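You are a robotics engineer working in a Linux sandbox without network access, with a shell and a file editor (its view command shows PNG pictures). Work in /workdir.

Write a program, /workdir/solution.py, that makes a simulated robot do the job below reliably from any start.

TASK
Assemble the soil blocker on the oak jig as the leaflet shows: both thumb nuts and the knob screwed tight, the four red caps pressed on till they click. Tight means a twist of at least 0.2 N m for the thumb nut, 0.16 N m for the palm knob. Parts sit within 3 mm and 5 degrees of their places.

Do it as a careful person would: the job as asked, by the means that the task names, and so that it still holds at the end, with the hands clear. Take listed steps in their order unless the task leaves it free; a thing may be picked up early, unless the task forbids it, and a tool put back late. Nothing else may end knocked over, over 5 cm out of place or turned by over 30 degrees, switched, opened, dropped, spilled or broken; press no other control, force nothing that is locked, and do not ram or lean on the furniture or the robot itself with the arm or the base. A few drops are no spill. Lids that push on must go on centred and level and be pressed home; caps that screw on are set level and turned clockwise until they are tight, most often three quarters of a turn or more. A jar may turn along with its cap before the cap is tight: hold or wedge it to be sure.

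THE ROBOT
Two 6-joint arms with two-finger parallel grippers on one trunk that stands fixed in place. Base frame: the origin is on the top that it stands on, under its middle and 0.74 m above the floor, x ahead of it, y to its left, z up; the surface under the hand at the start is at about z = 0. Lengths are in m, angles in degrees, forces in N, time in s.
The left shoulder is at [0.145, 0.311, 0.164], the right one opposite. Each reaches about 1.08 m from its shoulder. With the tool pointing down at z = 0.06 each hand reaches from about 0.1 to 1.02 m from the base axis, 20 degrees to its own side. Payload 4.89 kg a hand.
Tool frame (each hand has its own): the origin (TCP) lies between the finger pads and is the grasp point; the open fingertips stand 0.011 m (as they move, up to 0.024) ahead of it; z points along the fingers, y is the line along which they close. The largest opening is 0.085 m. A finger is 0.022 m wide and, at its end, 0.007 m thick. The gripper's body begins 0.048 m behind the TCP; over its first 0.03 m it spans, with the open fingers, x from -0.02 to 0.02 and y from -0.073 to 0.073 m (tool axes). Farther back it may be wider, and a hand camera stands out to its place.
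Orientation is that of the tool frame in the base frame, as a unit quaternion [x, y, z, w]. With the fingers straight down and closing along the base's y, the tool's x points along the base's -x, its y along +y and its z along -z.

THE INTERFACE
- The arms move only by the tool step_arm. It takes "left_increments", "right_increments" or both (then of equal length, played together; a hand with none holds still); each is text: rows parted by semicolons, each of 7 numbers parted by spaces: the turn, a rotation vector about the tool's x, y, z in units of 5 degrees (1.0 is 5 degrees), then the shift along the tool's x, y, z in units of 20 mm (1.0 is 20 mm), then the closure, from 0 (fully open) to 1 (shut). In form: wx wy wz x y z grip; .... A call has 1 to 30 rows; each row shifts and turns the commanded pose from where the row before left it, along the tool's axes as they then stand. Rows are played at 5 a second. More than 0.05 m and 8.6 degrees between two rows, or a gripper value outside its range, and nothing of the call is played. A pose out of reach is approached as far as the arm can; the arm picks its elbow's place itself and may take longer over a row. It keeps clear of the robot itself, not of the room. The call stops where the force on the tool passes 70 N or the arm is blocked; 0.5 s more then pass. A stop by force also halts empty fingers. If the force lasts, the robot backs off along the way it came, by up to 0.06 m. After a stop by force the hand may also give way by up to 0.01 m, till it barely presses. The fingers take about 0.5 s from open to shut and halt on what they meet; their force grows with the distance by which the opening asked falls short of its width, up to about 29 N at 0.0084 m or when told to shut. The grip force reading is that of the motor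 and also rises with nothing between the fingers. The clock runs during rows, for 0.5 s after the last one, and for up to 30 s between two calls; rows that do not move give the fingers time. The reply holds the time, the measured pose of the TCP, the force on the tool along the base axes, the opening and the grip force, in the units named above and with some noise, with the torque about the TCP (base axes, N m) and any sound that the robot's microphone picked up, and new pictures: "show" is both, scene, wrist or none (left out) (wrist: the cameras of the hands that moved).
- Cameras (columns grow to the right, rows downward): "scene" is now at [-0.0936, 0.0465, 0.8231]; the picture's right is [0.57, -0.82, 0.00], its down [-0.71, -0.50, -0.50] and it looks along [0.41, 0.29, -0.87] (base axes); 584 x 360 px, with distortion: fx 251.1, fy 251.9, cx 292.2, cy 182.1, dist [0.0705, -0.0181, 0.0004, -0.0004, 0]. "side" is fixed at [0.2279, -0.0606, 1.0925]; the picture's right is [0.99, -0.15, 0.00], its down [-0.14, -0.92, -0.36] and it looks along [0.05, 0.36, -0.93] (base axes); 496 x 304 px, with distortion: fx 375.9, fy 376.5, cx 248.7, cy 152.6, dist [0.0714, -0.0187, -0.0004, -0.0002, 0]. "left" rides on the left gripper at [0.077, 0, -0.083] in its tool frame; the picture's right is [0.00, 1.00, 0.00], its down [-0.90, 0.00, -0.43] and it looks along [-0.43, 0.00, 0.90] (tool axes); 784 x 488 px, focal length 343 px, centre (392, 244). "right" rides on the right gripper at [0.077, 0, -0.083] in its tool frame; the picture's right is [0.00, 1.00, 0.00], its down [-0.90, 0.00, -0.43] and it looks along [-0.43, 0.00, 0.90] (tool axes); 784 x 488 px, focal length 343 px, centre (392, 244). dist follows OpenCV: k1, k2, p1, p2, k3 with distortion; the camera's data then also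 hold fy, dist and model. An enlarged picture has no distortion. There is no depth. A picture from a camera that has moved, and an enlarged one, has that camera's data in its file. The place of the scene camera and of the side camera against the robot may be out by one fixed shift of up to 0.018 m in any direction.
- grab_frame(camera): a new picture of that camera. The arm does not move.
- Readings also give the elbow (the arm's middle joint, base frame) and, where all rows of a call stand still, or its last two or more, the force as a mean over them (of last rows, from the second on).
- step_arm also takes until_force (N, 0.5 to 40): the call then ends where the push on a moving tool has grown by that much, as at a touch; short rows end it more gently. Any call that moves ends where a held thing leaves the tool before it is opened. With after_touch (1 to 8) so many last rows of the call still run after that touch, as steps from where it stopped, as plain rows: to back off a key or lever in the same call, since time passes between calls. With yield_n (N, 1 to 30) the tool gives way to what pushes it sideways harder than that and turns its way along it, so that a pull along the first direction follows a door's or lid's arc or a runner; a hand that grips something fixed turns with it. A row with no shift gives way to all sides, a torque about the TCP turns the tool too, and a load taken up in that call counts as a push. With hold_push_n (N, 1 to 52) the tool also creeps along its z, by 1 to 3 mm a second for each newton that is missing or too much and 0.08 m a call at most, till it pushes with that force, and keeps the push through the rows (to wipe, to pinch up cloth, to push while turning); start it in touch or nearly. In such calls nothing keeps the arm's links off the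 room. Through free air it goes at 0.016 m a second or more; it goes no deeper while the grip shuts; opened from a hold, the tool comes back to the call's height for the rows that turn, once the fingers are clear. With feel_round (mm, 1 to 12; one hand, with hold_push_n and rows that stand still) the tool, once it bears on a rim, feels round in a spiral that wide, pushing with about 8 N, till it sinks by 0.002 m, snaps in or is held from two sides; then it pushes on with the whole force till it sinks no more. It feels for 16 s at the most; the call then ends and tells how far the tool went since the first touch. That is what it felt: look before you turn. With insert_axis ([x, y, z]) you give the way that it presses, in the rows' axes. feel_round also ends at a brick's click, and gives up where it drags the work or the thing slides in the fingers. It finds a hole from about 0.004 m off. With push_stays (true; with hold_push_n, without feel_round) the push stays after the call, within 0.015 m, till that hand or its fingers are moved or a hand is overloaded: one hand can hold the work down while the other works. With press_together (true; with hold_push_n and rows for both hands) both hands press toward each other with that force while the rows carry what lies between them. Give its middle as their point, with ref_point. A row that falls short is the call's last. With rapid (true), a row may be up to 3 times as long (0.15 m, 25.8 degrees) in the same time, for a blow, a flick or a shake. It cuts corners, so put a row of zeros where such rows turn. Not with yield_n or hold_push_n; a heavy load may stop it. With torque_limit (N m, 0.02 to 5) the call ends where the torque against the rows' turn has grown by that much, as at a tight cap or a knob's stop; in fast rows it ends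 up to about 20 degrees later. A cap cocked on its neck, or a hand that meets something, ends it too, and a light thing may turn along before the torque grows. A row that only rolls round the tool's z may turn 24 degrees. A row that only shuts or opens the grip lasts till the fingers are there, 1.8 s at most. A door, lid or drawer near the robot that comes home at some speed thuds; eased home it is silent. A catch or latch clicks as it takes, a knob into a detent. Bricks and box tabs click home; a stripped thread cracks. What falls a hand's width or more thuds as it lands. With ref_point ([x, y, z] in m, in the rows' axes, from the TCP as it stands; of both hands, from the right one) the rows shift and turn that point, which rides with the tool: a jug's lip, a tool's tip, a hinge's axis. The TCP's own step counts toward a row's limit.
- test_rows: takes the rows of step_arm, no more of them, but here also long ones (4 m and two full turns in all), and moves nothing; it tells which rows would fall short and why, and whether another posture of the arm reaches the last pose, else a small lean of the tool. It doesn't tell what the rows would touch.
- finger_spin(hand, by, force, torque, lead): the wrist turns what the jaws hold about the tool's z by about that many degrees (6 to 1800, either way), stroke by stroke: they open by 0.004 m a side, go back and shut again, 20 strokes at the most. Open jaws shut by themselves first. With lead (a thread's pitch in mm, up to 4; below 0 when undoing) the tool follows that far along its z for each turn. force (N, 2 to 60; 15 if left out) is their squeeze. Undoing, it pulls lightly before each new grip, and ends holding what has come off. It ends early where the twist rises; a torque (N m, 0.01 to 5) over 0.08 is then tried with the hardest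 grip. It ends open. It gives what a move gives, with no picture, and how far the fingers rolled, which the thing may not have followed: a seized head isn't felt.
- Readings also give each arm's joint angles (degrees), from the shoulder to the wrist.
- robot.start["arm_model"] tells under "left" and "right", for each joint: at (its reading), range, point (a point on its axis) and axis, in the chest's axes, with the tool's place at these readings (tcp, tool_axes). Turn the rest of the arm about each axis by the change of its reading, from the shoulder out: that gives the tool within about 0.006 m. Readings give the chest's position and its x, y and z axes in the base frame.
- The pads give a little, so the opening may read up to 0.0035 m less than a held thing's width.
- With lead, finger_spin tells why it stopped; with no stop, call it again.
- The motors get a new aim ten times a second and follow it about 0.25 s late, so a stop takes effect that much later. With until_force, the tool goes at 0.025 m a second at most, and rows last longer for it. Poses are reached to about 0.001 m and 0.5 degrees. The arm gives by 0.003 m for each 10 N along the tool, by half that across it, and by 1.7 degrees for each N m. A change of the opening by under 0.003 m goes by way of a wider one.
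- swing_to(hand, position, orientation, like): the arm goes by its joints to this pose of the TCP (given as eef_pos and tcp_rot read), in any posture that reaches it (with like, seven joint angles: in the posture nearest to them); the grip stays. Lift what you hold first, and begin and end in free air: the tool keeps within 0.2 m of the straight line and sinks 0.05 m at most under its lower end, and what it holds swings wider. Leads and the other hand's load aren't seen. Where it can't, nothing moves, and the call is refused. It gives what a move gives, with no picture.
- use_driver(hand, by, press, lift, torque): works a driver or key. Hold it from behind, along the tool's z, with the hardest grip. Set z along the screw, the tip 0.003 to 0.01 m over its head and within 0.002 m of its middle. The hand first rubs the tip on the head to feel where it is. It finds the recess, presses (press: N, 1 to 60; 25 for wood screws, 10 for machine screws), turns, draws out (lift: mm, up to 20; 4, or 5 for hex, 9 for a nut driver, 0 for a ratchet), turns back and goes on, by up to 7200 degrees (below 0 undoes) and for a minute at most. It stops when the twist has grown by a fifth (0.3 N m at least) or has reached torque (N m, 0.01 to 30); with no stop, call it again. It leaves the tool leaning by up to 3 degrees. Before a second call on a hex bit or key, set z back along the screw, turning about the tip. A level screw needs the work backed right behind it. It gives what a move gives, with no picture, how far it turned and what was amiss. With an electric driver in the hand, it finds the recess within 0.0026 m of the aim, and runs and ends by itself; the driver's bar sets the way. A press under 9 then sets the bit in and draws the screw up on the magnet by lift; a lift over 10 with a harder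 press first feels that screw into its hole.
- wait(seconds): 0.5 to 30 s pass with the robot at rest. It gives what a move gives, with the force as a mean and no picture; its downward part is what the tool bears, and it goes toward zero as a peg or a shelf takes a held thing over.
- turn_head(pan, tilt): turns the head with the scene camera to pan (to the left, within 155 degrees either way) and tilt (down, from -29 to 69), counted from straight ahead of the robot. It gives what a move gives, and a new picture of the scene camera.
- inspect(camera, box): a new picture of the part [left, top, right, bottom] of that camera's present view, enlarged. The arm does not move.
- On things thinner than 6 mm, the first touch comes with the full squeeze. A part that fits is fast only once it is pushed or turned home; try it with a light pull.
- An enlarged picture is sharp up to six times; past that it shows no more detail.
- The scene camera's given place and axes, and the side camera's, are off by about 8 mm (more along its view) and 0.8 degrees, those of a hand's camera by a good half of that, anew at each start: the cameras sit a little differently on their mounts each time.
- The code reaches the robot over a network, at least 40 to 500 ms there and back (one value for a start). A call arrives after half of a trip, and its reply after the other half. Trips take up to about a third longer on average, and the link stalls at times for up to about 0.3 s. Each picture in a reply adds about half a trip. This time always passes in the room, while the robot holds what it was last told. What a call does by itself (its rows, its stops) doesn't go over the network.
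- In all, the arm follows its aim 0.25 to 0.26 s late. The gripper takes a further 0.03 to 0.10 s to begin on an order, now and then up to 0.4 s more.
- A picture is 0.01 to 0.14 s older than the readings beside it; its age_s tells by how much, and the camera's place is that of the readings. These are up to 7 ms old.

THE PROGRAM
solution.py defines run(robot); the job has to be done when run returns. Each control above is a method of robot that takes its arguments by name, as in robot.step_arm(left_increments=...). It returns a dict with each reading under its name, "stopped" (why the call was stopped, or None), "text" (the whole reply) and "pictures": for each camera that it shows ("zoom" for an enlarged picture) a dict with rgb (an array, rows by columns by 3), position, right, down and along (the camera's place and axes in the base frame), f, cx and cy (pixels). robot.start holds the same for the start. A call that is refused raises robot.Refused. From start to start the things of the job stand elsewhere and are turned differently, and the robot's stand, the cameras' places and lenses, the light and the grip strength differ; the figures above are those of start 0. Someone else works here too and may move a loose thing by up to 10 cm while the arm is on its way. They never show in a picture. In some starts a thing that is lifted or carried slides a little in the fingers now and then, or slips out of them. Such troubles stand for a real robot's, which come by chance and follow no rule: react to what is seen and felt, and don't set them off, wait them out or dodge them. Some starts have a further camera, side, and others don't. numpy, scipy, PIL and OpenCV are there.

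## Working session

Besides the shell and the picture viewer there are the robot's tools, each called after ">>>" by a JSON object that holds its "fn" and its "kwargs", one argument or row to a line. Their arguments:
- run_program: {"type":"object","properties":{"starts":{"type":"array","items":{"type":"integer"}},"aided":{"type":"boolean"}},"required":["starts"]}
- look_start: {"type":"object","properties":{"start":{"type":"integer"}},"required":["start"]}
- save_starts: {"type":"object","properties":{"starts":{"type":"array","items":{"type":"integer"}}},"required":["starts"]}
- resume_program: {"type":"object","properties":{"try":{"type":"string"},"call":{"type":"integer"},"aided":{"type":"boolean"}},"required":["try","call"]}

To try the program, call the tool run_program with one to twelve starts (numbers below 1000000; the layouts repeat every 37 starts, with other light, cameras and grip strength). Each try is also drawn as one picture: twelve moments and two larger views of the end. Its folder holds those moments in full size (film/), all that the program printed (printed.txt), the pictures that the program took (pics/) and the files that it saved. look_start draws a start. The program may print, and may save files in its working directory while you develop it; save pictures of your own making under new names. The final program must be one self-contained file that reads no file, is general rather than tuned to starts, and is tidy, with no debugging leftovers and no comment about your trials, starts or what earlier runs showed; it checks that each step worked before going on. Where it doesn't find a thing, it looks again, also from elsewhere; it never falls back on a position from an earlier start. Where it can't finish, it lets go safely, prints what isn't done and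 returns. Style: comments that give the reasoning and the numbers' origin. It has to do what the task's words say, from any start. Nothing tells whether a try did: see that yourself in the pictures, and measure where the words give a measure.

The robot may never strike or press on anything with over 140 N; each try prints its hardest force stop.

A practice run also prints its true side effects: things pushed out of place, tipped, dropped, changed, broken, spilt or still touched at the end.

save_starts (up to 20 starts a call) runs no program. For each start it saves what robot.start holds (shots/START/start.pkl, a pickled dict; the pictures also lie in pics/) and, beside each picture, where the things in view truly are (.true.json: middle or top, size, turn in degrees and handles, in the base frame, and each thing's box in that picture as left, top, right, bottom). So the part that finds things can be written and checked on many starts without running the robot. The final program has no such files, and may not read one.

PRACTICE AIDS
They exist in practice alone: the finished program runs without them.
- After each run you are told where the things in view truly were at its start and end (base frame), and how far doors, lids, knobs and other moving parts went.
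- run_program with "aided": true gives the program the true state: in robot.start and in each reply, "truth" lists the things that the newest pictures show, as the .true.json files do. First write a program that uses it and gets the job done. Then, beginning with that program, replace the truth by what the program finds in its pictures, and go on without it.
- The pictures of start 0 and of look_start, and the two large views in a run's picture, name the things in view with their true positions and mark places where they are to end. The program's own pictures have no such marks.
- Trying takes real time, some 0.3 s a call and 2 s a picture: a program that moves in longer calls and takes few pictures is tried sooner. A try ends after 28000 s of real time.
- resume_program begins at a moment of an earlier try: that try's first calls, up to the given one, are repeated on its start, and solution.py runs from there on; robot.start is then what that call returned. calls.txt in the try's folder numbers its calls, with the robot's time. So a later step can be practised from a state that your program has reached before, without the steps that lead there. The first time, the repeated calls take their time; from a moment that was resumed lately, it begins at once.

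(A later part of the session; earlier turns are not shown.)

```bash
cd /workdir; cat src/0_head.py src/a_geometry.py src/b_shapes.py src/c_camera.py
```

```text
import functools
import itertools
from dataclasses import dataclass

import cv2
import numpy as np
from scipy import ndimage
from scipy.optimize import least_squares
from scipy.spatial import ConvexHull
from scipy.spatial.distance import cdist
from scipy.spatial.transform import Rotation as Rot


# ---------------------------------------------------------------- geometry
UP = np.array([0.0, 0.0, 1.0])
ARM_BASE = np.array([0.06, 0.42, 0.164])  # where the left arm's first two axes meet


def spin(angle):
    """Rotation matrix of a turn about the vertical (radians)."""
    return Rot.from_rotvec(angle * UP).as_matrix()


def down(yaw, lean=0.0):
    """Tool axes with the fingers down (degrees).

    At yaw 0 the fingers close along the base's y and the camera is on the
    robot's side. A positive lean moves the wrist away from the camera's side.
    """
    return spin(np.radians(yaw)) @ Rot.from_euler("y", 180 + lean, degrees=True).as_matrix()


def angles(axes):
    """Yaw, roll and lean of the tool, in degrees, as down() counts them."""
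    return np.degrees([np.arctan2(-axes[0, 1], axes[1, 1]), np.arcsin(np.clip(axes[2, 1], -1, 1)),
                       np.arctan2(axes[2, 0], -axes[2, 2])])


def turn_between(a, b):
    """Rotation vector, in the base's axes, that takes axes a to axes b."""
    return Rot.from_matrix(b @ a.T).as_rotvec()


def wrap(angle, period):
    """The angle of least size that equals this one, given a symmetry period."""
    return (angle + period / 2) % period - period / 2


def unit(v):
    return v / np.maximum(np.linalg.norm(v, axis=-1, keepdims=True), 1e-12)


class Pose:
    """Place p and axes R of a tool or part. A part's z is its upright axis."""

    def __init__(self, p, R=None):
        self.p = np.array(p, float)
        self.R = np.eye(3) if R is None else np.array(R, float)

    def __matmul__(self, other):
        return Pose(self.p + self.R @ other.p, self.R @ other.R)

    def inv(self):
        return Pose(-self.R.T @ self.p, self.R.T)

    def at(self, *point):
        return self.p + self.R @ np.array(point, float)

    def carry(self, points):
        """Points of this frame, in the frame that the pose is given in."""
        return self.p + points @ self.R.T

    def shifted(self, by):
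        return Pose(self.p + by, self.R)

    def at_height(self, z):
        return Pose([self.p[0], self.p[1], z], self.R)

    def turned(self, centre, turn):
        """The pose after the rotation matrix `turn` about a point."""
        return Pose(centre + turn @ (self.p - centre), turn @ self.R)

    @property
    def yaw(self):
        return np.arctan2(self.R[1, 0], self.R[0, 0])

    @property
    def tilt(self):
        return np.degrees(np.arccos(np.clip(self.R[2, 2], -1, 1)))


def heading(tool):
    """Where the arm points for this tool pose (degrees). In robot.start["arm_model"]
    the wrist is 0.242 m behind the TCP and 0.134 m beside the arm's plane."""
    x, y, _ = tool.at(0, 0, -0.242) - ARM_BASE
    return np.degrees(np.arctan2(y, x) + np.arcsin(0.134 / max(np.hypot(x, y), 0.134)))


def attitude(tool):
    """The tool's angles, with the yaw within half a turn of the arm's heading:
    a move between two such never passes the stop of the last joint."""
    yaw, roll, lean = angles(tool.R)
    return np.array([heading(tool) + wrap(yaw - heading(tool), 360), roll, lean])


def between(a, b, t):
    """A tool pose on the way from a to b."""
    mix = (1 - t) * attitude(a) + t * attitude(b)
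    return Pose(a.p + t * (b.p - a.p), Rot.from_euler("ZXY", mix, degrees=True).as_matrix() @ down(0))


def line(start, goal, step, turn=7.0):
    """Tool poses along a straight move that starts and ends gently."""
    rows = max(np.linalg.norm(goal.p - start.p) / step, np.linalg.norm(attitude(goal) - attitude(start)) / turn)
    speed = np.ones(int(np.ceil(rows)) + 2 if rows > 1 else 1)
    speed[[0, -1]] *= 0.4
    return [between(start, goal, t) for t in np.cumsum(speed) / speed.sum()]


# ------------------------------------------------------------------ shapes
# Sizes in this section are in mm. They were measured on the parts in enlarged
# pictures and by touch. A part's origin is the middle of its foot, x its length.
MM = 0.001
PITCH = 51.25                                # of the posts, cells and rod holes
CELLS = PITCH * np.array([1.5, 0.5, -0.5, -1.5])
STUD = 120.0                                 # from the mould's middle to a stud
FULL_OPEN = 0.085
BORDER, HOLE, RIDGE = range(3)               # kinds of edge


def block(length, width, low, high, x=0.0, y=0.0):
    """Corners of a box."""
    return np.array(list(itertools.product((x - length / 2, x + length / 2),
                                           (y - width / 2, y + width / 2), (low, high))))


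def turned(*profile, x=0.0):
    """Corners of a round piece with this profile of (height, radius)."""
    angles = np.linspace(0, 2 * np.pi, 32, endpoint=False)
    return np.array([(x + r * np.cos(a), r * np.sin(a), z) for z, r in profile for a in angles])


def edge(a, b, face, other_face, outward, kind, spacing):
    """Samples along an edge: place, extent, its two faces, outward, kind."""
    count = max(1, round(np.linalg.norm(b - a) / spacing))
    places = a + (np.arange(count)[:, None] + 0.5) / count * (b - a)
    return np.c_[places, np.tile([*(b - a) / count, *face, *other_face, *outward, kind], (count, 1))]


def hole(corners, face=UP):
    """The rim of a hole in a flat face."""
    corners = corners * MM
    return np.vstack([edge(a, b, face, face, unit(corners.mean(0) - (a + b) / 2), HOLE, 0.003)
                      for a, b in zip(corners, np.roll(corners, 1, 0))])


def bore(radius, z, x=0.0, face=UP):
    return hole(turned((z, radius), x=x)[::2], face)


def ridge(a, b):
    """The bright top of a thin wall."""
    a, b = np.array(a) * MM, np.array(b) * MM
    return edge(a, b, UP, UP, unit(np.cross(b - a, UP)), RIDGE, 0.003)


class Solid:
    """A convex piece."""

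    def __init__(self, corners):
        self.hull = ConvexHull(corners * MM)
        self.planes = np.unique(self.hull.equations.round(6), axis=0)

    def edges(self, spacing):
        hull, found = self.hull, []
        for i, (facet, neighbours) in enumerate(zip(hull.simplices, hull.neighbors)):
            for k, j in enumerate(neighbours):
                n, m = hull.equations[[i, j], :3]
                if i < j and n @ m < 0.9999:
                    found.append(edge(*hull.points[np.delete(facet, k)], n, m, unit(n + m),
                                      BORDER, spacing))
        return np.vstack(found)

    def skin(self, spacing):
        """Points all over the surface."""
        found = []
        for corners in self.hull.points[self.hull.simplices]:
            n = int(np.linalg.norm(corners - np.roll(corners, 1, 0), axis=1).max() / spacing) + 1
            shares = [(i, j, n - i - j) for i in range(n + 1) for j in range(n + 1 - i)]
            found.append(np.array(shares) / n @ corners)
        found = np.vstack(found)
        return found[np.unique(np.round(found / spacing * 1.5), axis=0, return_index=True)[1]]

    def gap(self, points):
        """About how far the points are outside; below zero inside."""
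        return (points @ self.planes[:, :3].T + self.planes[:, 3]).max(-1)

    def cut(self, points, ways, margin=0.0):
        """Where the lines from the points along `ways` enter and leave the piece."""
        here = points @ self.planes[:, :3].T + self.planes[:, 3] - margin
        rise = ways @ self.planes[:, :3].T
        crossing = -here / np.where(abs(rise) < 1e-12, 1e-12, rise)
        return (np.where(rise < -1e-12, crossing, -np.inf).max(-1),
                np.where(rise < -1e-12, np.inf, crossing).min(-1))

    def hides(self, points, eye):
        """Whether the piece lies between the eye and each point."""
        enters, leaves = self.cut(points, eye - points)
        return np.maximum(enters, 0) < np.minimum(leaves, 1)


class Shape:
    """What a part looks like: convex pieces, and marks on their faces.

    Seen from above it shows best at the height `level`, and looks the same
    after a turn by `period` degrees (0 for any). `tint` weighs the log colour
    so that the part is higher than anything round it; a part that has one is
    fitted by its outline in that signal alone. `bulk` are pieces that take up
    room but show no dependable edge.
    """

    def __init__(self, name, level, period, pieces, marks=(), bulk=(), tint=None, spacing=3.0):
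        self.name, self.level, self.period = name, level * MM, period
        self.tint = None if tint is None else np.array(tint, np.float32)
        self.solids = [Solid(corners) for corners in (*pieces, *bulk)]
        self.samples = np.vstack([s.edges(spacing * MM) for s in self.solids[:len(pieces)]]
                                 + list(marks))
        self.corners = np.vstack([s.hull.points for s in self.solids])
        self.middle = (self.corners.min(0) + self.corners.max(0)) / 2
        self.size = np.ptp(self.corners, axis=0).max()
        self.skin = np.vstack([s.skin(np.clip(self.size / 30, 0.003, 0.02)) for s in self.solids])

    def edges_from(self, eye):
        """Places, extents, outward directions and kinds of the edges in sight."""
        place, _, n, m, _, kind = np.split(self.samples, [3, 6, 9, 12, 15], axis=1)
        first, second = (((eye - place) * face).sum(1) > 0 for face in (n, m))
        crease = ((n * m).sum(1) < 0.6) & (self.tint is None)  # over 53 degrees
        seen = self.samples[(first != second) | first & second & (crease | (kind[:, 0] != BORDER))]
        lifted = seen[:, :3] + 0.0002 * (seen[:, 6:9] + seen[:, 9:12])
        seen = seen[~np.any([s.hides(lifted, eye) for s in self.solids], axis=0)]
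        return seen[:, :3], seen[:, 3:6], seen[:, 12:15], seen[:, 15]


RED, DARK = (1, -1, 0), (-0.6, -0.3, 0.2)
ROD_TIP = ((138, 3.95), (141.3, 2))
JIG = Shape("jig", 66, 180, [block(272, 90, 0, 20)]
            + [np.r_[block(47.5, 47.5, 20, 61, x), block(40, 40, 61, 66, x)] for x in CELLS],
            [hole(block(15, 15, 66, 66, x)[[0, 2, 6, 4]]) for x in CELLS], spacing=8)
MOULD = Shape("mould", 75, 180, [block(30, 24, 82, 85, x) for x in (-119, 119)]
              + [turned((85, 3), (103, 3), (105, 2), x=x) for x in (-STUD, STUD)],
              [ridge((-101, y, 75), (101, y, 75)) for y in (-26.05, 26.05)]
              + [ridge((x, -24, 75), (x, 24, 75)) for x in (-102.9, -PITCH, 0, PITCH, 102.9)],
              bulk=[block(208, 54, 0, 75)], spacing=4)
EJECTOR = Shape("ejector", 12, 90, [block(46.5, 46.5, 10, 12), turned((12, 3.95), *ROD_TIP)],
                bulk=[block(12, 12, 0, 10)])
ROD = Shape("rod", 141, 0, [turned((132, 3.95), *ROD_TIP)], [bore(2, 141.3)], spacing=2)
GUIDE_BAR = Shape("guide bar", 10, 180, [block(268, 24, 0, 10)],
                  [bore(r, z, x, face) for z, face in ((10, UP), (0, -UP))
                   for x, r in [(x, 5) for x in CELLS] + [(-STUD, 3.8), (STUD, 3.8)]], spacing=5)
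PRESS_BAR = Shape("press bar", 10, 180, [block(190, 24, 0, 10), turned((10, 3.9), (22, 3.9))],
                  [bore(5, z, x, face) for z, face in ((10, UP), (0, -UP)) for x in CELLS], spacing=8)
NUT = Shape("thumb nut", 14, 0,
            [turned((0, 6.5), (4, 6.5)), turned((4, 12.45), (4.3, 12.75), (13.4, 12.75), (14, 12.15))],
            [bore(3.5, 14), bore(12.15, 14), bore(3.5, 0, face=-UP)])
SPRING = Shape("spring", 65, 0, [turned((0.5, 6.85), (65.5, 6.85))], tint=DARK)
CAP = Shape("cap", 12, 0, [turned((0, 7.9), (12.4, 7.9), (15, 5))], tint=RED, spacing=2)
KNOB = Shape("knob", 42, 0, [turned((0, 11.5), (23.5, 11.5)), turned((23.5, 11.5), (29.6, 18)),
                             turned((29.6, 20.75), (42.3, 20.75), (45, 14), (46, 5))], tint=DARK)
# The wooden stands: of the small parts, from the caps' middle; of the ejectors; of the bars.
TRAY = Shape("tray", 8, 360, [block(279, 119, 0, 8, x=28.5)]
             + [block(7, 7, 8, 38, x, y) for x in (85.5, 142.5) for y in (-32, 32)])
RACK = Shape("rack", 16, 90, [block(150, 150, 0, 16)])
TRESTLE = Shape("trestle", 14, 180, [block(100, 12, 0, 8)] + [block(12, 110, 0, 14, x) for x in (-51, 51)])

SEEN = 0.55  # a true fit mostly has a quality of 0.7 and more, a chance one under 0.4
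FAINT = 0.3  # bright steel that mirrors the wood round it shows less


class Thing:
    """A shape at a pose."""

    def __init__(self, shape, pose):
        self.shape, self.pose = shape, pose
        self.sure = SEEN  # the quality of fit that shows it to be there

    @property
    def middle(self):
        return self.pose.at(*self.shape.middle)

    @property
    def corners(self):
        return self.pose.carry(self.shape.corners)

    @property
    def skin(self):
        return self.pose.carry(self.shape.skin)

    def gap(self, points):
        local = self.pose.inv().carry(points)
        return np.min([piece.gap(local) for piece in self.shape.solids], axis=0)

    def hides(self, points, eye):
        local = self.pose.inv()
        return np.any([piece.hides(local.carry(points), local.carry(eye))
                       for piece in self.shape.solids], axis=0)


# The leaflet's easel leans on the wall at the back right of the work.
EASEL = Thing(Shape("easel", 0, 0, [np.r_[block(190, 430, 0, 0), block(90, 430, 290, 290, x=50)]], spacing=50),
              Pose([0.645, -0.043, 0]))


def fingertip(opening):
    """How far the tips stand ahead of the TCP (m): 11 mm open, 24 mm shut, on an arc."""
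    return np.sqrt(0.0575 ** 2 - (opening / 2 - 0.0057) ** 2) - 0.033


@functools.lru_cache(maxsize=None)
def fingers(opening):
    """Pads, finger backs and links in the tool frame, as pictures of the hand show them."""
    tip, pad = fingertip(opening) / MM, opening / 2 / MM
    side = [block(22, 8, tip - 39, tip, y=pad + 4.3),
            np.r_[block(16, 6, tip - 8, tip - 8, y=pad + 11),
                  block(28, 10, tip - 50, tip - 38, y=pad + 10)],
            np.r_[block(30, 30, tip - 50, tip - 42, y=pad + 17),
                  block(38, 58 + pad / 7, -74 - pad / 2, -63, y=37 + pad / 14)]]
    return [Solid(corners * [1, sign, 1]) for corners in side for sign in (1, -1)]


# The palm, the barrel, the box on its side, and the camera with its bracket.
HAND_BODY = [Solid(corners) for corners in (
    np.r_[block(24, 50, -50, -48), block(24, 84, -104, -80)], turned((-200, 38), (-104, 38)),
    block(24, 34, -120, -84, x=-42),
    np.array([(x, y, z) for x, z in ((38, -125), (38, -117), (64, -95), (89, -84), (99, -105), (76, -116))
              for y in (-17, 17)]))]


# ------------------------------------------------------------------ camera
# The hand camera in the tool frame, from the robot's data sheet.
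CAMERA = Pose([0.0769, 0.0, -0.0827],
              np.array([[0, 1, 0], [-0.9025, 0, -0.4307], [-0.4307, 0, 0.9025]]).T)
PICTURE, FOCAL_LENGTH = np.array([784.0, 488.0]), 343.0


def mount_pose(mount):
    return Pose(mount[3:], Rot.from_rotvec(mount[:3]).as_matrix())


class View:
    """A hand-camera picture, with the errors of the camera's data taken out of its pose."""

    def __init__(self, picture, opening, mount, bias):
        u, _, vt = np.linalg.svd(np.array([picture[k] for k in ("right", "down", "along")]).T)
        self.given = Pose(picture["position"], u @ vt)
        self.correct(mount, bias)
        self.fingers = fingers(round(opening, 3))
        self.f = picture["f"]
        self.c = np.array([picture["cx"], picture["cy"]]) - 0.5  # to array indices
        self.rgb = np.ascontiguousarray(picture["rgb"])
        # Log brightness makes an edge's strength independent of the lighting;
        # the offset keeps the grain in dark places from counting as edges.
        self.levels = [np.log(self.rgb.astype(np.float32) + 12)]
        for _ in range(4):
            self.levels.append(cv2.pyrDown(self.levels[-1]))

    def correct(self, mount, bias):
        """The mount's error turns with the hand; the bias is a shift in the base's axes."""
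        nominal = self.given.shifted(-bias)
        pose = nominal @ mount_pose(mount)
        self.tool, self.p, self.R = nominal @ CAMERA.inv(), pose.p, pose.R

    def depth(self, points):
        return (points - self.p) @ self.R[:, 2]

    def project(self, points):
        d = (points - self.p) @ self.R
        return self.c + self.f * d[..., :2] / np.maximum(d[..., 2:], 1e-4)

    def ray(self, pixels):
        n = (pixels - self.c) / self.f
        return unit(np.concatenate([n, np.ones_like(n[..., :1])], -1) @ self.R.T)

    def inside(self, pixels, margin=4):
        rows, columns = self.rgb.shape[:2]
        u, v = pixels[..., 0], pixels[..., 1]
        return (u > margin) & (u < columns - 1 - margin) & (v > margin) & (v < rows - 1 - margin)

    def shows(self, points):
        """Which points are in the picture and not behind a finger."""
        local = self.tool.inv()
        seen = self.inside(self.project(points))
        for piece in self.fingers:
            seen &= ~piece.hides(local.carry(points), local.carry(self.p))
        return seen

    def covered(self, things=()):
        """A mask of the pixels that show the fingers or one of the things."""
        mask = np.zeros(self.rgb.shape[:2], np.uint8)
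        for pose, solids in [(self.tool, self.fingers)] + [(t.pose, t.shape.solids) for t in things]:
            for piece in solids:
                corners = pose.carry(piece.hull.points)
                depth = self.depth(corners)[:, None] - 0.01
                ahead = depth[:, 0] > 0
                if ahead.any():  # what is behind the lens is cut off
                    share = depth[ahead, None] / (depth[ahead, None] - depth[~ahead])
                    cuts = corners[ahead, None] + share * (corners[~ahead] - corners[ahead, None])
                    outline = self.project(np.vstack([corners[ahead], *cuts])).astype(np.int32)
                    cv2.fillConvexPoly(mask, cv2.convexHull(outline), 1)
        return mask

    def on_fingers(self, pixels):
        """Which of a 2-D array of pixels show the fingers."""
        q = np.clip(pixels, -10, 5000).astype(np.float32)
        return cv2.remap(self.covered(), q[..., 0], q[..., 1], cv2.INTER_NEAREST) > 0

    def sample(self, pixels, level=0):
        """Log colour at a 2-D array of pixels; each level is twice as blurred."""
        q = np.clip(pixels / 2 ** level, -10, 5000).astype(np.float32)
        return cv2.remap(self.levels[level], q[..., 0], q[..., 1], cv2.INTER_LINEAR,
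                         borderMode=cv2.BORDER_REPLICATE)


def calibrate_mount(views):
    """Find how the camera sits on the hand: (turn, shift) in its own axes.

    Rays to one speck of wood grain from two poses meet only if the mount is
    right, so their miss is minimised over all matched specks.
    """
    sift = cv2.SIFT_create(nfeatures=2500, contrastThreshold=0.01, enable_precise_upscale=True)
    specks = []
    for view in views:
        grey = cv2.cvtColor(view.rgb, cv2.COLOR_RGB2GRAY)
        mask = np.full(grey.shape, 255, np.uint8)
        mask[295:, :300] = mask[295:, 485:] = 0  # the open fingers
        keys, marks = sift.detectAndCompute(grey, mask)
        pixels = np.array([k.pt for k in keys])
        specks.append((unit(np.c_[(pixels - view.c) / view.f, np.ones(len(keys))]), marks))
    pairs = []
    for i, j in itertools.combinations(range(len(views)), 2):
        for a, b in cv2.BFMatcher().knnMatch(specks[i][1], specks[j][1], k=2):
            if a.distance < 0.75 * b.distance:
                pairs.append([i, j, *specks[i][0][a.queryIdx], *specks[j][0][a.trainIdx]])
    pairs = np.array(pairs)
    axes, places = np.array([v.R for v in views]), np.array([v.p for v in views])

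    def rays(mount, which, local):
        k = which.astype(int)
        turned = local @ Rot.from_rotvec(mount[:3]).as_matrix().T
        return places[k] + axes[k] @ mount[3:], np.einsum("nij,nj->ni", axes[k], turned)

    def meet(mount):
        p, a = rays(mount, pairs[:, 0], pairs[:, 2:5])
        q, b = rays(mount, pairs[:, 1], pairs[:, 5:8])
        n = np.cross(a, b)
        sine = np.maximum(np.linalg.norm(n, axis=1), 1e-6)
        s, t = ((np.cross(q - p, d) * n).sum(1) / sine ** 2 for d in (b, a))
        miss = ((q - p) * n).sum(1) / sine / np.hypot(s, t) * views[0].f
        return miss, p + s[:, None] * a, sine

    # An uncorrected mount misses by under 15 px; the work lies near the bench.
    mount = np.zeros(6)
    miss, points, sine = meet(mount)
    pairs = pairs[(abs(miss) < 15) & (sine > 0.1) & (abs(points[:, 2] - 0.1) < 0.18)]
    for scale in (4.0, 1.5, 0.4):
        mount = least_squares(lambda m: meet(m)[0], mount, loss="cauchy", f_scale=scale,
                              x_scale=1e-3).x
    miss, points, _ = meet(mount)
    # That leaves 1 or 2 mm of doubt along the tool. But the robot stands on the
    # bench, so the level that most specks lie on has to come out as z = 0.
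    heights = points[abs(miss) < 0.7, 2]
    heights = heights[abs(heights) < 0.006]
    level = max(heights, key=lambda z: (abs(heights - z) < 0.001).sum())
    mount[3:] += np.median(heights[abs(heights - level) < 0.002]) * CAMERA.R[2]
    return mount
```

```bash
cd /workdir; cat src/d_fit.py src/e_scan.py src/f_hand.py
```

```text
# ----------------------------------------------------------------- fitting
def match_edges(shape, pose, view, reach, among):
    """Look across each of the shape's edges, up to `reach` (m), for it in the picture.

    Returns the edge points, the normals of the planes of sight through what
    was found, how clear each find is (0 for none), the size of a pixel there
    and how long a piece of edge each point stands for, as it is seen.
    """
    points, along, outward, kind = shape.edges_from(pose.inv().carry(view.p))
    points, along, outward = pose.carry(points), along @ pose.R.T, outward @ pose.R.T
    seen = view.shows(points)
    for thing in among:
        seen[seen] = ~thing.hides(points[seen], view.p)
    points, along, outward, kind = points[seen], along[seen], outward[seen], kind[seen]
    if not len(points):
        return points, points, kind, kind, kind
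    pixel = view.depth(points) / view.f
    spots = view.project(points)
    tangent = view.project(points + along / 2) - view.project(points - along / 2)
    length, tangent = np.linalg.norm(tangent, axis=1) * pixel, unit(tangent)
    normal = tangent[:, ::-1] * [-1, 1]
    normal *= np.sign(((view.project(points + 1e-4 * outward) - spots) * normal).sum(1))[:, None]
    # A wide search uses a blurred picture, where fine texture is gone.
    span = max(reach / np.median(pixel), 2.0)
    level = int(np.clip(np.log2(span / 3), 0, 4))
    step = 2 ** level / 2
    offsets = step * np.arange(-int(span / step) - 6, int(span / step) + 7)
    line = spots[:, None] + offsets[:, None] * normal[:, None]
    profile = sum(view.sample(line + k * step * tangent[:, None], level) for k in (-3, 0, 3)) / 3
    # Scaled so that a sharp step reads as its height in log colour.
    slope = ndimage.gaussian_filter1d(profile, 2, axis=1, order=1) * 6
    contrast = np.sqrt((slope ** 2).mean(2)) if shape.tint is None else -slope @ shape.tint
    width = max(2.0, 0.0006 / np.median(pixel) / step)  # a wall's top is 1.3 mm wide
    contrast[kind == RIDGE] = -3 * width ** 2 * ndimage.gaussian_filter1d(
        profile[kind == RIDGE].mean(2), width, axis=1, order=2)
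    peak = np.zeros(contrast.shape, bool)
    peak[:, 1:-1] = (contrast[:, 1:-1] >= contrast[:, :-2]) & (contrast[:, 1:-1] > contrast[:, 2:])
    appeal = np.sqrt(contrast.clip(0)) * peak * (abs(offsets) <= span) * np.exp(-(offsets / span) ** 2)
    rows, best = np.arange(len(points)), appeal.argmax(1).clip(1, len(offsets) - 2)
    a, b, c = (contrast[rows, best + k] for k in (-1, 0, 1))
    shift = offsets[best] + step * ((a - c) / np.minimum(2 * (a - 2 * b + c), -1e-9)).clip(-1, 1)
    found = spots + shift[:, None] * normal
    planes = unit(np.cross(view.ray(found), view.ray(found + tangent)))
    # Wood grain reaches a contrast of about 0.05, a part's edge 0.2 and more.
    clear = np.clip((b - 0.04) / 0.12, 0, 1) * (appeal[rows, best] > 0)
    return points, planes, clear, pixel, length


def fit(shape, pose, views, slack, reach=0.004, frame=None, among=()):
    """Move the shape until its edges lie on those in the pictures.

    `slack` is how far off the pose may be along and about the axes of `frame`
    (mm, degrees; by default upright at the shape's middle). The things `among`
    may hide some of it. Returns the pose and its quality: the share of the
    edges in sight that the pictures confirm, or nan if it is out of sight.
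    """
    middle = pose.at(*shape.middle)
    frame = frame or Pose(middle)
    among = [thing for thing in among if thing.gap(middle[None])[0] < shape.size / 2 + 0.06]
    freedom = np.kron(np.eye(2), frame.R) * np.r_[np.array(slack[:3]) * MM, np.radians(slack[3:])]
    start, amount = pose, np.zeros(6)
    reaches = [reach] * 2 + [r for r in (0.004, 0.002, 0.001, 0.001, 0.0006) if r <= reach]
    for reach in reaches:
        matches = [match_edges(shape, pose, view, reach, among) for view in views]
        eyes = np.vstack([np.tile(view.p, (len(m[0]), 1)) for view, m in zip(views, matches)])
        points, planes, clear, pixel, length = (np.concatenate(column) for column in zip(*matches))
        if len(points) < 12:
            return start, np.nan
        points = pose.inv().carry(points)
        noise = np.maximum(0.4 * pixel, max(0.0002, reach / 4))
        for _ in range(4):
            placed = pose.carry(points)
            miss = ((placed - eyes) * planes).sum(1)
            pivot = frame.p + freedom[:3] @ amount
            slope = np.c_[planes, np.cross(placed - pivot, planes)] @ freedom
            # Neighbouring samples err alike, so all together count as 30.
            weight = clear / (noise ** 2 + miss ** 2) * 30 * length / length.sum()
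            amount -= np.linalg.solve(slope.T * weight @ slope + np.eye(6),
                                      slope.T @ (weight * miss) + amount)
            shift, turn = np.split(freedom @ amount, 2)
            pose = start.turned(frame.p, Rot.from_rotvec(turn).as_matrix()).shifted(shift)
    miss = ((pose.carry(points) - eyes) * planes).sum(1)
    return pose, np.average(clear * (abs(miss) < np.maximum(pixel, 0.0004)), weights=length)


def fit_along(shape, pose, views, slack, reach=0.004, among=()):
    """Like fit(). A bar's long edges fit however far it has slid along them,
    so unless its holes and ends fit as well, other places on its line are tried."""
    fits = [fit(shape, pose, views, slack, reach, among=among)]
    if shape in (GUIDE_BAR, PRESS_BAR) and FAINT < fits[0][1] < 0.85:
        fits += [fit(shape, fits[0][0] @ Pose([slide, 0, 0]), views, slack, among=among)
                 for slide in np.arange(-0.049, 0.05, 0.007)]
    return max(fits, key=lambda f: np.nan_to_num(f[1]))


def colours_agree(shape, pose, views):
    """False where an outline fits, but the colours within it show that it is a mistake."""
    def colours(view, points):
        points = pose.carry(points)
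        return view.sample(view.project(points)[None])[0, view.shows(points)]

    if shape is GUIDE_BAR:  # it is bare steel; the press bar, of the same section, is green
        red, green, _ = np.vstack([colours(view, shape.skin) for view in views]).T
        return (green - red > 0.2).mean() < 0.25
    votes = 0
    if shape is CAP:  # its open end is about 0.9 darker in the middle, its shut end is not
        for view, (z, side) in itertools.product(views, ((0, -1), (15, 1))):
            inner, outer = (colours(view, turned((z, radius)) * MM)[:, 0] for radius in (2.5, 6))
            if side * unit(view.p - pose.p) @ pose.R[:, 2] > 0.4 and len(inner) and len(outer):
                votes += side * (inner.mean() - outer.mean() + 0.35)
    return votes >= 0


# --------------------------------------------------------------- searching
BENCH = np.array([(0.03, 0.72), (-0.15, 0.72)])  # the part of it that is searched: x, y
VOXEL = 0.003
SPACE = (*(np.ptp(BENCH, axis=1) / VOXEL).astype(int), 70)  # voxels, up to the rods' tips
# Weights of the log colour that pass 1 where it is too grey, too dark, too red
# or too yellow for wood. Shadows and grain stay under half of that.
NOT_WOOD = np.array([(-4.5, 0, 4.5), (-1, -0.5, 0.33), (2, -2, 0), (-1.7, 5, -3.3)], np.float32)
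MARGIN = np.ones((9, 9))  # pixels round a known thing that may still be part of it


def directions(vectors, shape):
    """Edge directions as complex numbers. Without a tint it is not known which
    side is brighter, so the angle is doubled to make opposite ones agree."""
    z = vectors[..., 0] + 1j * vectors[..., 1]
    return z if shape.tint is not None else z * z / np.maximum(abs(z), 1e-9)


def level_off(edges):
    """Edge strengths that are near 1 for a part's edge and near 0 for wood grain."""
    return edges * abs(edges) / (abs(edges) ** 2 + 0.048 ** 2)


def edge_map(shape, views, area, height, cell):
    """Edges in a level plane over `area`, averaged over the views.

    Edges that really are at this height fall together; others smear out.
    """
    x, y = np.meshgrid(*(np.arange(low, high, cell, dtype=np.float32) for low, high in area),
                       indexing="ij")
    points = np.dstack([x, y, np.full_like(x, height)])
    total, count = np.zeros(x.shape, np.complex64), np.zeros(x.shape, np.float32)
    for view in views:
        pixels = view.project(points)
        seen = view.inside(pixels) & ~view.on_fingers(pixels)
        if not seen.any():
            continue
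        blur = np.log2(cell * view.f / np.median(view.depth(points[seen])))
        colour = cv2.GaussianBlur(view.sample(pixels, int(np.clip(blur, 0, 4))), (0, 0), 0.7)
        signal = colour if shape.tint is None else -(colour @ shape.tint)[..., None]
        total += seen * level_off(directions(np.stack(np.gradient(signal, axis=(0, 1)), -1), shape).mean(-1))
        count += seen
    return points, total / np.maximum(count, 2)


def scan(shape, lie, views, area, keep):
    """The `keep` likeliest poses in `area`, for a part that lies like the pose
    `lie` but for a shift along the bench and a turn about the vertical."""
    upright = lie.tilt < 1
    middle = lie.at(*shape.middle)
    height = lie.p[2] + shape.level if upright else middle[2]
    cell = np.clip(shape.size / 130, 0.001, 0.002)
    border = shape.size / 2 + 0.01
    points, edges = edge_map(shape, views, [(a - border, b + border) for a, b in area], height, cell)
    places, _, outward, _ = shape.edges_from(lie.inv().carry(middle + UP))
    places, outward = lie.carry(places) - middle * [1, 1, 0], outward @ lie.R.T
    near = abs(places[:, 2] - height) < (0.004 if upright else 0.015)
    places, outward = places[near], unit(outward[near, :2])
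    half = int(np.linalg.norm(places[:, :2], axis=1).max() / cell) + 2
    period = np.radians(shape.period if upright else 360)
    channels = [cv2.GaussianBlur(part.astype(np.float32), (0, 0), 0.8) for part in (edges.real, edges.imag)]
    best, best_yaw = np.full(edges.shape, -1.0), np.zeros(edges.shape)
    # Steps of the turn that move the part's far end by a cell and a half.
    for yaw in np.arange(0, max(period, 1e-6), 1.5 / half):
        turn = spin(yaw)[:2, :2]
        stencil = np.zeros((2 * half + 1, 2 * half + 1), np.complex64)
        cells = np.round(places[:, :2] @ turn.T / cell).astype(int) + half
        np.add.at(stencil, tuple(cells.T), directions(outward @ turn.T, shape) / len(cells))
        score = sum(cv2.filter2D(channel, -1, part.copy(), borderType=cv2.BORDER_CONSTANT)
                    for channel, part in zip(channels, (stencil.real, stencil.imag)))
        best_yaw[score > best] = yaw
        best = np.maximum(best, score)
    inner = int(border / cell)
    best[:inner] = best[-inner:] = best[:, :inner] = best[:, -inner:] = -1
    peaks = np.argwhere((best == cv2.dilate(best, np.ones((13, 13)))) & (best > 0.08))
    peaks = sorted(map(tuple, peaks), key=lambda k: -best[k])[:keep]
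    centred = lie.shifted(-middle * [1, 1, 0])
    return [(best[k], Pose(points[k] * [1, 1, 0], spin(best_yaw[k])) @ centred) for k in peaks]


class Streaks:
    """Straight edges in several views, at four degrees of blur."""

    def __init__(self, views):
        self.views, self.fields = views, []
        for view in views:
            colour = cv2.GaussianBlur(view.levels[0], (0, 0), 0.8)
            edges = level_off(directions(np.stack(np.gradient(colour, axis=(1, 0)), -1), ROD).mean(-1))
            edges *= 1 - cv2.dilate(view.covered(), MARGIN)
            self.fields.append([np.dstack([edges.real, edges.imag]).astype(np.float32)])
            for _ in range(3):
                self.fields[-1].append(cv2.pyrDown(self.fields[-1][-1]))

    def merit(self, middles, ways, length, radius, blur):
        """How well the views show both sides of rods with these middles and directions."""
        middle, way = (np.broadcast_to(a, middles.shape).reshape(-1, 1, 3) for a in (middles, ways))
        points, total = middle + length * np.linspace(-0.5, 0.5, 9)[:, None] * way, 0
        for view, field in zip(self.views, self.fields):
            level = int(np.clip(np.log2(blur * view.f / np.median(abs(view.depth(middle)))), 0, 3))
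            across = -directions(unit(view.project(middle + 0.01 * way) - view.project(middle)), ROD)
            beside, sides = radius * unit(np.cross(way, middle - view.p)), []
            for side in (points + beside, points - beside):
                q = (view.project(side) / 2 ** level).clip(-10, 5000).astype(np.float32)
                edges = cv2.remap(field[level], q[..., 0], q[..., 1], cv2.INTER_LINEAR)
                sides.append((edges[..., 0] * across.real + edges[..., 1] * across.imag).mean(1))
            total = total + np.sqrt(np.minimum(*sides).clip(0))
        return total.reshape(middles.shape[:-1])

    def rods(self, lump):
        """The two likeliest ejector's rods through the lump: random ones are moved about till they fit."""
        def merit(middles, ways, blur):
            # The plate holds the rod's middle 13 mm over the bench, unlike a crack in the wood.
            lowest = np.maximum(0.002 + 0.06 * abs(ways[..., 2]), 0.011)
            return self.merit(middles, ways, 0.12, 0.00395, blur) * (middles[..., 2] > lowest)

        random, count = np.random.default_rng(0), 200
        ways = unit(random.normal(size=(100 * count, 3)))
        middles = random.choice(lump, len(ways)) + random.uniform(0, 0.07, (len(ways), 1)) * ways
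        best = np.argsort(-merit(middles, ways, 0.006))[:count]
        for spread in np.geomspace(0.006, 0.0005, 20):
            shift, slide, turn = random.normal(size=(3, 16, count, 3)) * np.linspace(0, spread, 16)[:, None, None]
            middles = middles[best] + shift + 3 * slide[..., :1] * ways[best]
            ways = unit(ways[best] + turn / 0.06)
            merits = merit(middles, ways, spread)
            best = merits.argmax(0), np.arange(count)
        order = np.argsort(-merits[best])
        middles, ways = middles[best][order], ways[best][order]
        second = np.argmax(np.linalg.norm(np.cross(middles - middles[0], ways[0]), axis=1) > 0.012)
        return [(middles[k], ways[k]) for k in {0, second}]

    def ejectors(self, lump):
        """Poses for an ejector, whose steel mirrors the wood so that the lump is only a piece
        of it. Its rod is found first, then its plate's four edges at either end."""
        slides, rolls = np.arange(0.04, 0.095, 0.001), np.radians(np.arange(0, 360, 3))
        for (middle, way), end in itertools.product(self.rods(lump), (1, -1)):
            axes = Rot.align_vectors([end * way], [UP])[0].as_matrix()
            outward = np.outer(np.cos(rolls), axes[:, 0]) + np.outer(np.sin(rolls), axes[:, 1])
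            centres = middle - np.outer(slides, axes[:, 2])
            sides = centres[:, None] + 0.02325 * outward
            merits = self.merit(sides, np.cross(outward, way), 0.04, 0, 0.002)
            merits[sides[..., 2] - 0.02325 * abs(np.cross(outward, way)[:, 2]) < -0.003] = -100
            slide, roll = divmod(merits.reshape(len(slides), 4, -1).sum(1).argmax(), len(rolls) // 4)
            yield Pose(centres[slide] - 0.011 * axes[:, 2], axes @ spin(rolls[roll]))


class Backdrop:
    """The bench as it was first seen, against which a fallen part stands out by its colour."""

    def __init__(self, views, things):
        self.wood = np.median(np.vstack([view.levels[0][view.covered(things) == 0][::20] for view in views])
                              @ NOT_WOOD.T, axis=0)
        seen, odd = np.zeros((2, *SPACE[:2]), np.uint8)
        for view in views:
            seen |= self.layer(1 - view.covered(), view, 0)
            odd |= self.layer(self.not_wood(view) & (1 - cv2.dilate(view.covered(things), MARGIN)), view, 0)
        odd = cv2.dilate(cv2.morphologyEx(odd, cv2.MORPH_OPEN, np.ones((3, 3))), np.ones((3, 3)))
        row, column = ((ARM_BASE[:2] - BENCH[:, 0]) / VOXEL).astype(int)
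        cv2.circle(odd, (int(column), int(row)), int(0.09 / VOXEL), 1, -1)  # the arm's foot mirrors the wood
        self.plain = seen & (1 - odd)

    def plain_under(self, points):
        cells = np.round((points[:, :2] - BENCH[:, 0]) / VOXEL).astype(int)
        return ((cells >= 0) & (cells < SPACE[:2])).all() and self.plain[tuple(cells.T)].all()

    def not_wood(self, view):
        signals = cv2.GaussianBlur(view.levels[0], (0, 0), 0.8) @ NOT_WOOD.T - self.wood
        return cv2.dilate((signals.max(-1) > 1).astype(np.uint8), np.ones((3, 3)))

    def to_picture(self, view, level):
        """The homography from a layer of voxels to the view's pixels."""
        lens = np.array([[view.f, 0, view.c[0]], [0, view.f, view.c[1]], [0, 0, 1]])
        corner = [*BENCH[:, 0], level * VOXEL] - view.p
        return lens @ view.R.T @ np.c_[[0, VOXEL, 0], [VOXEL, 0, 0], corner]

    def layer(self, mask, view, level):
        return cv2.warpPerspective(mask, self.to_picture(view, level), SPACE[1::-1],
                                   flags=cv2.INTER_NEAREST | cv2.WARP_INVERSE_MAP)

    def evidence(self, view, things):
        """Where the view ought to show plain wood, 1 if it does and 2 if not; elsewhere 0."""
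        free = cv2.warpPerspective(self.plain, self.to_picture(view, 0), view.rgb.shape[1::-1])
        return (free & (1 - cv2.dilate(view.covered(things), MARGIN))) * (1 + self.not_wood(view))

    def lumps(self, views, things):
        """The points of each lump of voxels where the views agree on something unknown."""
        hits, misses = np.zeros((2, *SPACE), np.uint8)
        for view in views:
            evidence = self.evidence(view, things)
            for k in range(SPACE[2]):
                layer = self.layer(evidence, view, k + 0.5)
                hits[..., k] += layer == 2
                misses[..., k] += layer == 1
        filled = (hits >= 2) & (hits >= 4 * misses)
        labels, count = ndimage.label(ndimage.binary_dilation(filled, iterations=2))
        points = [*BENCH[:, 0], VOXEL / 2] + VOXEL * np.argwhere(filled)
        found = [points[labels[filled] == k + 1] for k in range(count)]
        # A cap fills about 100 voxels. What floats in the air is a link of the arm.
        return [lump for lump in found if len(lump) >= 30
                and (lump[:, 2].min() < 0.03 or any(t.gap(lump).min() < 0.015 for t in things))]

    def fill(self, lump, shape, lies, views, things):
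        """For each of the lies, the pose near it in which the shape's outline best
        stays within the lump's in all views. Random poses are bred for that."""
        maps = []
        for view in views:
            evidence = self.evidence(view, things)
            outside = cv2.distanceTransform((evidence < 2).astype(np.uint8), cv2.DIST_L2, 3)
            outside *= view.depth(lump.mean(0)) / view.f / MM
            maps.append(np.where(evidence == 0, outside.clip(0, 4), outside.clip(0, 8)).astype(np.float32))
        random, count, found = np.random.default_rng(0), 1500, []
        skin = random.choice(shape.skin, 80) - shape.middle
        for lie in lies:
            turns = Rot.from_rotvec(np.outer(random.uniform(0, 2 * np.pi, count), UP)) * Rot.from_matrix(lie.R)
            middles = random.choice(lump, count) - turns.apply(random.choice(skin, count))
            for spread in np.geomspace(0.012, 0.0005, 20):
                points = middles[:, None] + skin @ turns.as_matrix().transpose(0, 2, 1)
                clearance = points[..., 2].min(1)
                rise = np.outer(np.maximum(-clearance, 0), UP)
                points, middles = points + rise[:, None], middles + rise
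                cost = 20 * clearance.clip(0)  # things tend to lie low
                for view, costs in zip(views, maps):
                    q = view.project(points).clip(-10, 5000).astype(np.float32)
                    cost += cv2.remap(costs, q[..., 0], q[..., 1], cv2.INTER_NEAREST,
                                      borderValue=4).mean(1) / len(views)
                best = np.repeat(np.argsort(cost)[:count // 10], 10)
                pose = Pose(middles[best[0]], turns[best[0]].as_matrix()) @ Pose(-shape.middle)
                shift, turn = spread * random.normal(size=(2, count, 3)) * random.uniform(size=(count, 1))
                middles, turns = middles[best] + shift, Rot.from_rotvec(3 * turn / shape.size) * turns[best]
            found.append(pose)
        return found


# -------------------------------------------------------------------- hand
MIDWAY = Pose([0.42, 0.28, 0.3], down(0))  # where the wrist is free to turn either way


class Dropped(Exception):
    """The held part has left the fingers."""


class Setback(Exception):
    """One try at a step failed; another may still work."""


class Hand:
    """The left hand: moves to poses, feels, and takes calibrated pictures."""

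    def __init__(self, robot):
        self.robot = robot
        self.mount = np.zeros(6)
        self.bias = np.zeros(3)  # where the camera's data put the TCP, less its reading
        self.load = None         # the held thing, with its pose in the tool frame
        self.clicked = False
        self.read(robot.start)
        self.aim = self.pose     # the commanded pose, which rows count from
        self.closure = 1 - min(self.width / FULL_OPEN, 1)

    def read(self, reply):
        self.pose = Pose(reply["left_eef_pos"], Rot.from_quat(reply["left_tcp_rot"]).as_matrix())
        self.force = np.array(reply.get("left_mean force", reply["left_contact_force"]))
        self.moment = np.array(reply["left_moment"])
        self.width = float(np.clip(reply["left_width"], 0, FULL_OPEN))
        self.stopped = reply["stopped"]
        self.clicked |= any(line.startswith("heard") and ("snap" in line or "click" in line)
                            for line in reply["text"].splitlines())

    def rows(self, path):
        """The text for (pose, closure) points, and the poses that it commands."""
        rows, aims = [], [self.aim]
        for pose, closure in path:
            # The robot rounds rows to 0.01 degrees and 0.1 mm. Rounding
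            # here lets each row make up what the one before it lost.
            step = aims[-1].inv() @ pose
            turn = Rot.from_matrix(step.R).as_rotvec(degrees=True).round(2)
            shift = step.p.round(4)
            rows.append(" ".join(f"{v:.4f}" for v in (*turn / 5, *shift / 0.02, closure)))
            aims.append(aims[-1] @ Pose(shift, Rot.from_rotvec(turn, degrees=True).as_matrix()))
        return ";".join(rows), aims

    def play(self, path, still=0, **options):
        """Go through (pose, closure) points, one row each. False if stopped early."""
        path = list(path) + [path[-1]] * still
        while path:
            rows, aims = self.rows(path[:30])
            least = max(self.width - 0.004, 0.003)  # without the part, the pads may still meet a rod
            self.read(self.robot.step_arm(left_increments=rows, **options))
            self.aim = self.command_left(aims) if self.stopped else aims[-1]
            self.closure = path[:30][-1][1]
            path = [] if self.stopped else path[30:]
            if self.load and (self.width < least or "left the tool" in (self.stopped or "")):
                self.load = None
                raise Dropped()
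        return not self.stopped

    def command_left(self, poses):
        """A stop by torque leaves the command at the measured pose; any other
        leaves it on the path, as far as the tool got."""
        if "torque" in self.stopped:
            return self.pose
        fine = [between(a, b, t) for a, b in zip(poses, poses[1:]) for t in np.linspace(0, 1, 21)]
        return min(fine, key=lambda q: np.linalg.norm(q.p - self.pose.p)
                   + 0.1 * np.linalg.norm(turn_between(q.R, self.pose.R)))

    def can_follow(self, poses):
        """Whether the robot itself says that the arm can go through these poses."""
        some = poses[::-(len(poses) // 15 + 1)][::-1]
        rows, _ = self.rows([(pose, self.closure) for pose in some])
        return "every row is in reach" in self.robot.test_rows(left_increments=rows)["text"]

    def reaches(self, goal):
        """Whether the hand can come down to this pose, directly or by way of the middle."""
        above = goal.shifted(0.06 * UP)
        for stops in ([self.aim, above], [self.aim, MIDWAY, above]):
            poses = [pose for a, b in zip(stops, stops[1:]) for pose in line(a, b, step=1.0, turn=120.0)]
            if self.can_follow(poses + [goal]):
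                return True
        return False

    def move(self, goal, step=0.035):
        self.follow(line(self.aim, goal, step))

    def follow(self, poses):
        """Go through the poses in free air."""
        goal = poses[-1]
        self.play([(pose, self.closure) for pose in poses], still=1)
        # The joints stick by about 1 mm and 0.1 degrees; a larger gap means
        # that the command is no longer where it was thought to be.
        if (np.linalg.norm(self.pose.p - self.aim.p) > 0.003
                or np.linalg.norm(turn_between(self.pose.R, self.aim.R)) > 0.007):
            self.aim = self.pose
        if (np.linalg.norm(self.pose.p - goal.p) > 0.01
                or np.linalg.norm(turn_between(self.pose.R, goal.R)) > 0.05):
            raise Setback(f"the hand did not get to its goal ({self.stopped or 'out of reach'})")

    def settle(self, goal, within, tip=(0, 0, 0), length=0.0):
        """Go to the goal till a tool point, and all within `length` of it, is
        no more than `within` beside its place.

        The joints stick by about half a millimetre, anew after each move, and
        keep that error on the way straight down. So the hand bobs until the
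        error happens to be small, and takes only part of it for a lasting one.
        """
        self.move(goal, step=0.015)
        for _ in range(10):
            miss = goal.at(*tip) - self.pose.at(*tip)
            twist = turn_between(self.pose.R, goal.R)[2]
            if np.hypot(*miss[:2]) + length * abs(twist) < within:
                break
            aim = self.aim.shifted(0.4 * miss * [1, 1, 0])
            if length * abs(twist) > within / 2:
                aim = aim.turned(aim.at(*tip), spin(0.4 * twist))
            if np.linalg.norm(aim.p - goal.p) > 0.004:
                break  # something holds the hand; it is not to be forced
            self.play([(aim.shifted(0.004 * UP), self.closure), (aim, self.closure)])

    def feel(self, way, force, step=0.003):
        """Shift by `way` until the push grows by `force`. True if it did."""
        count = max(1, int(np.ceil(np.linalg.norm(way) / step)))
        poses = [self.aim.shifted(way * (k + 1) / count) for k in range(count)]
        return not self.play([(pose, self.closure) for pose in poses], until_force=force)

    def lower_to(self, height, force, step=0.003):
        """Go straight down till the TCP is at this height or the push grows by `force`."""
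        return self.feel(UP * (height - self.pose.p[2]), force, step)

    def open_to(self, width):
        self.load = None
        self.play([(self.aim, 1 - width / FULL_OPEN)])

    def shut(self):
        self.play([(self.aim, 1.0)], still=1)

    def look(self):
        picture = self.robot.grab_frame(camera="left")["pictures"]["left"]
        return View(picture, self.width, self.mount, self.bias)

    def look_at(self, points):
        """An enlarged picture of these points, with 12 mm of room round them."""
        seen = (self.pose @ CAMERA @ mount_pose(self.mount)).inv().carry(points)
        depth = np.maximum(seen[:, 2:], 0.05)
        low, high = (PICTURE / 2 + FOCAL_LENGTH * (seen[:, :2] + room) / depth for room in (-0.012, 0.012))
        low, high = low.min(0).clip(0, PICTURE), high.max(0).clip(0, PICTURE)
        half = PICTURE / 2 * np.clip(((high - low) / PICTURE).max(), 1 / 6, 1)  # sharp up to 6 times
        if half[0] > 0.45 * PICTURE[0]:
            return self.look()
        middle = np.clip((low + high) / 2, half, PICTURE - half)
        box = [int(v) for v in (*(middle - half), *(middle + half))]
        picture = self.robot.inspect(camera="left", box=box)["pictures"]["zoom"]
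        return View(picture, self.width, self.mount, self.bias)
```

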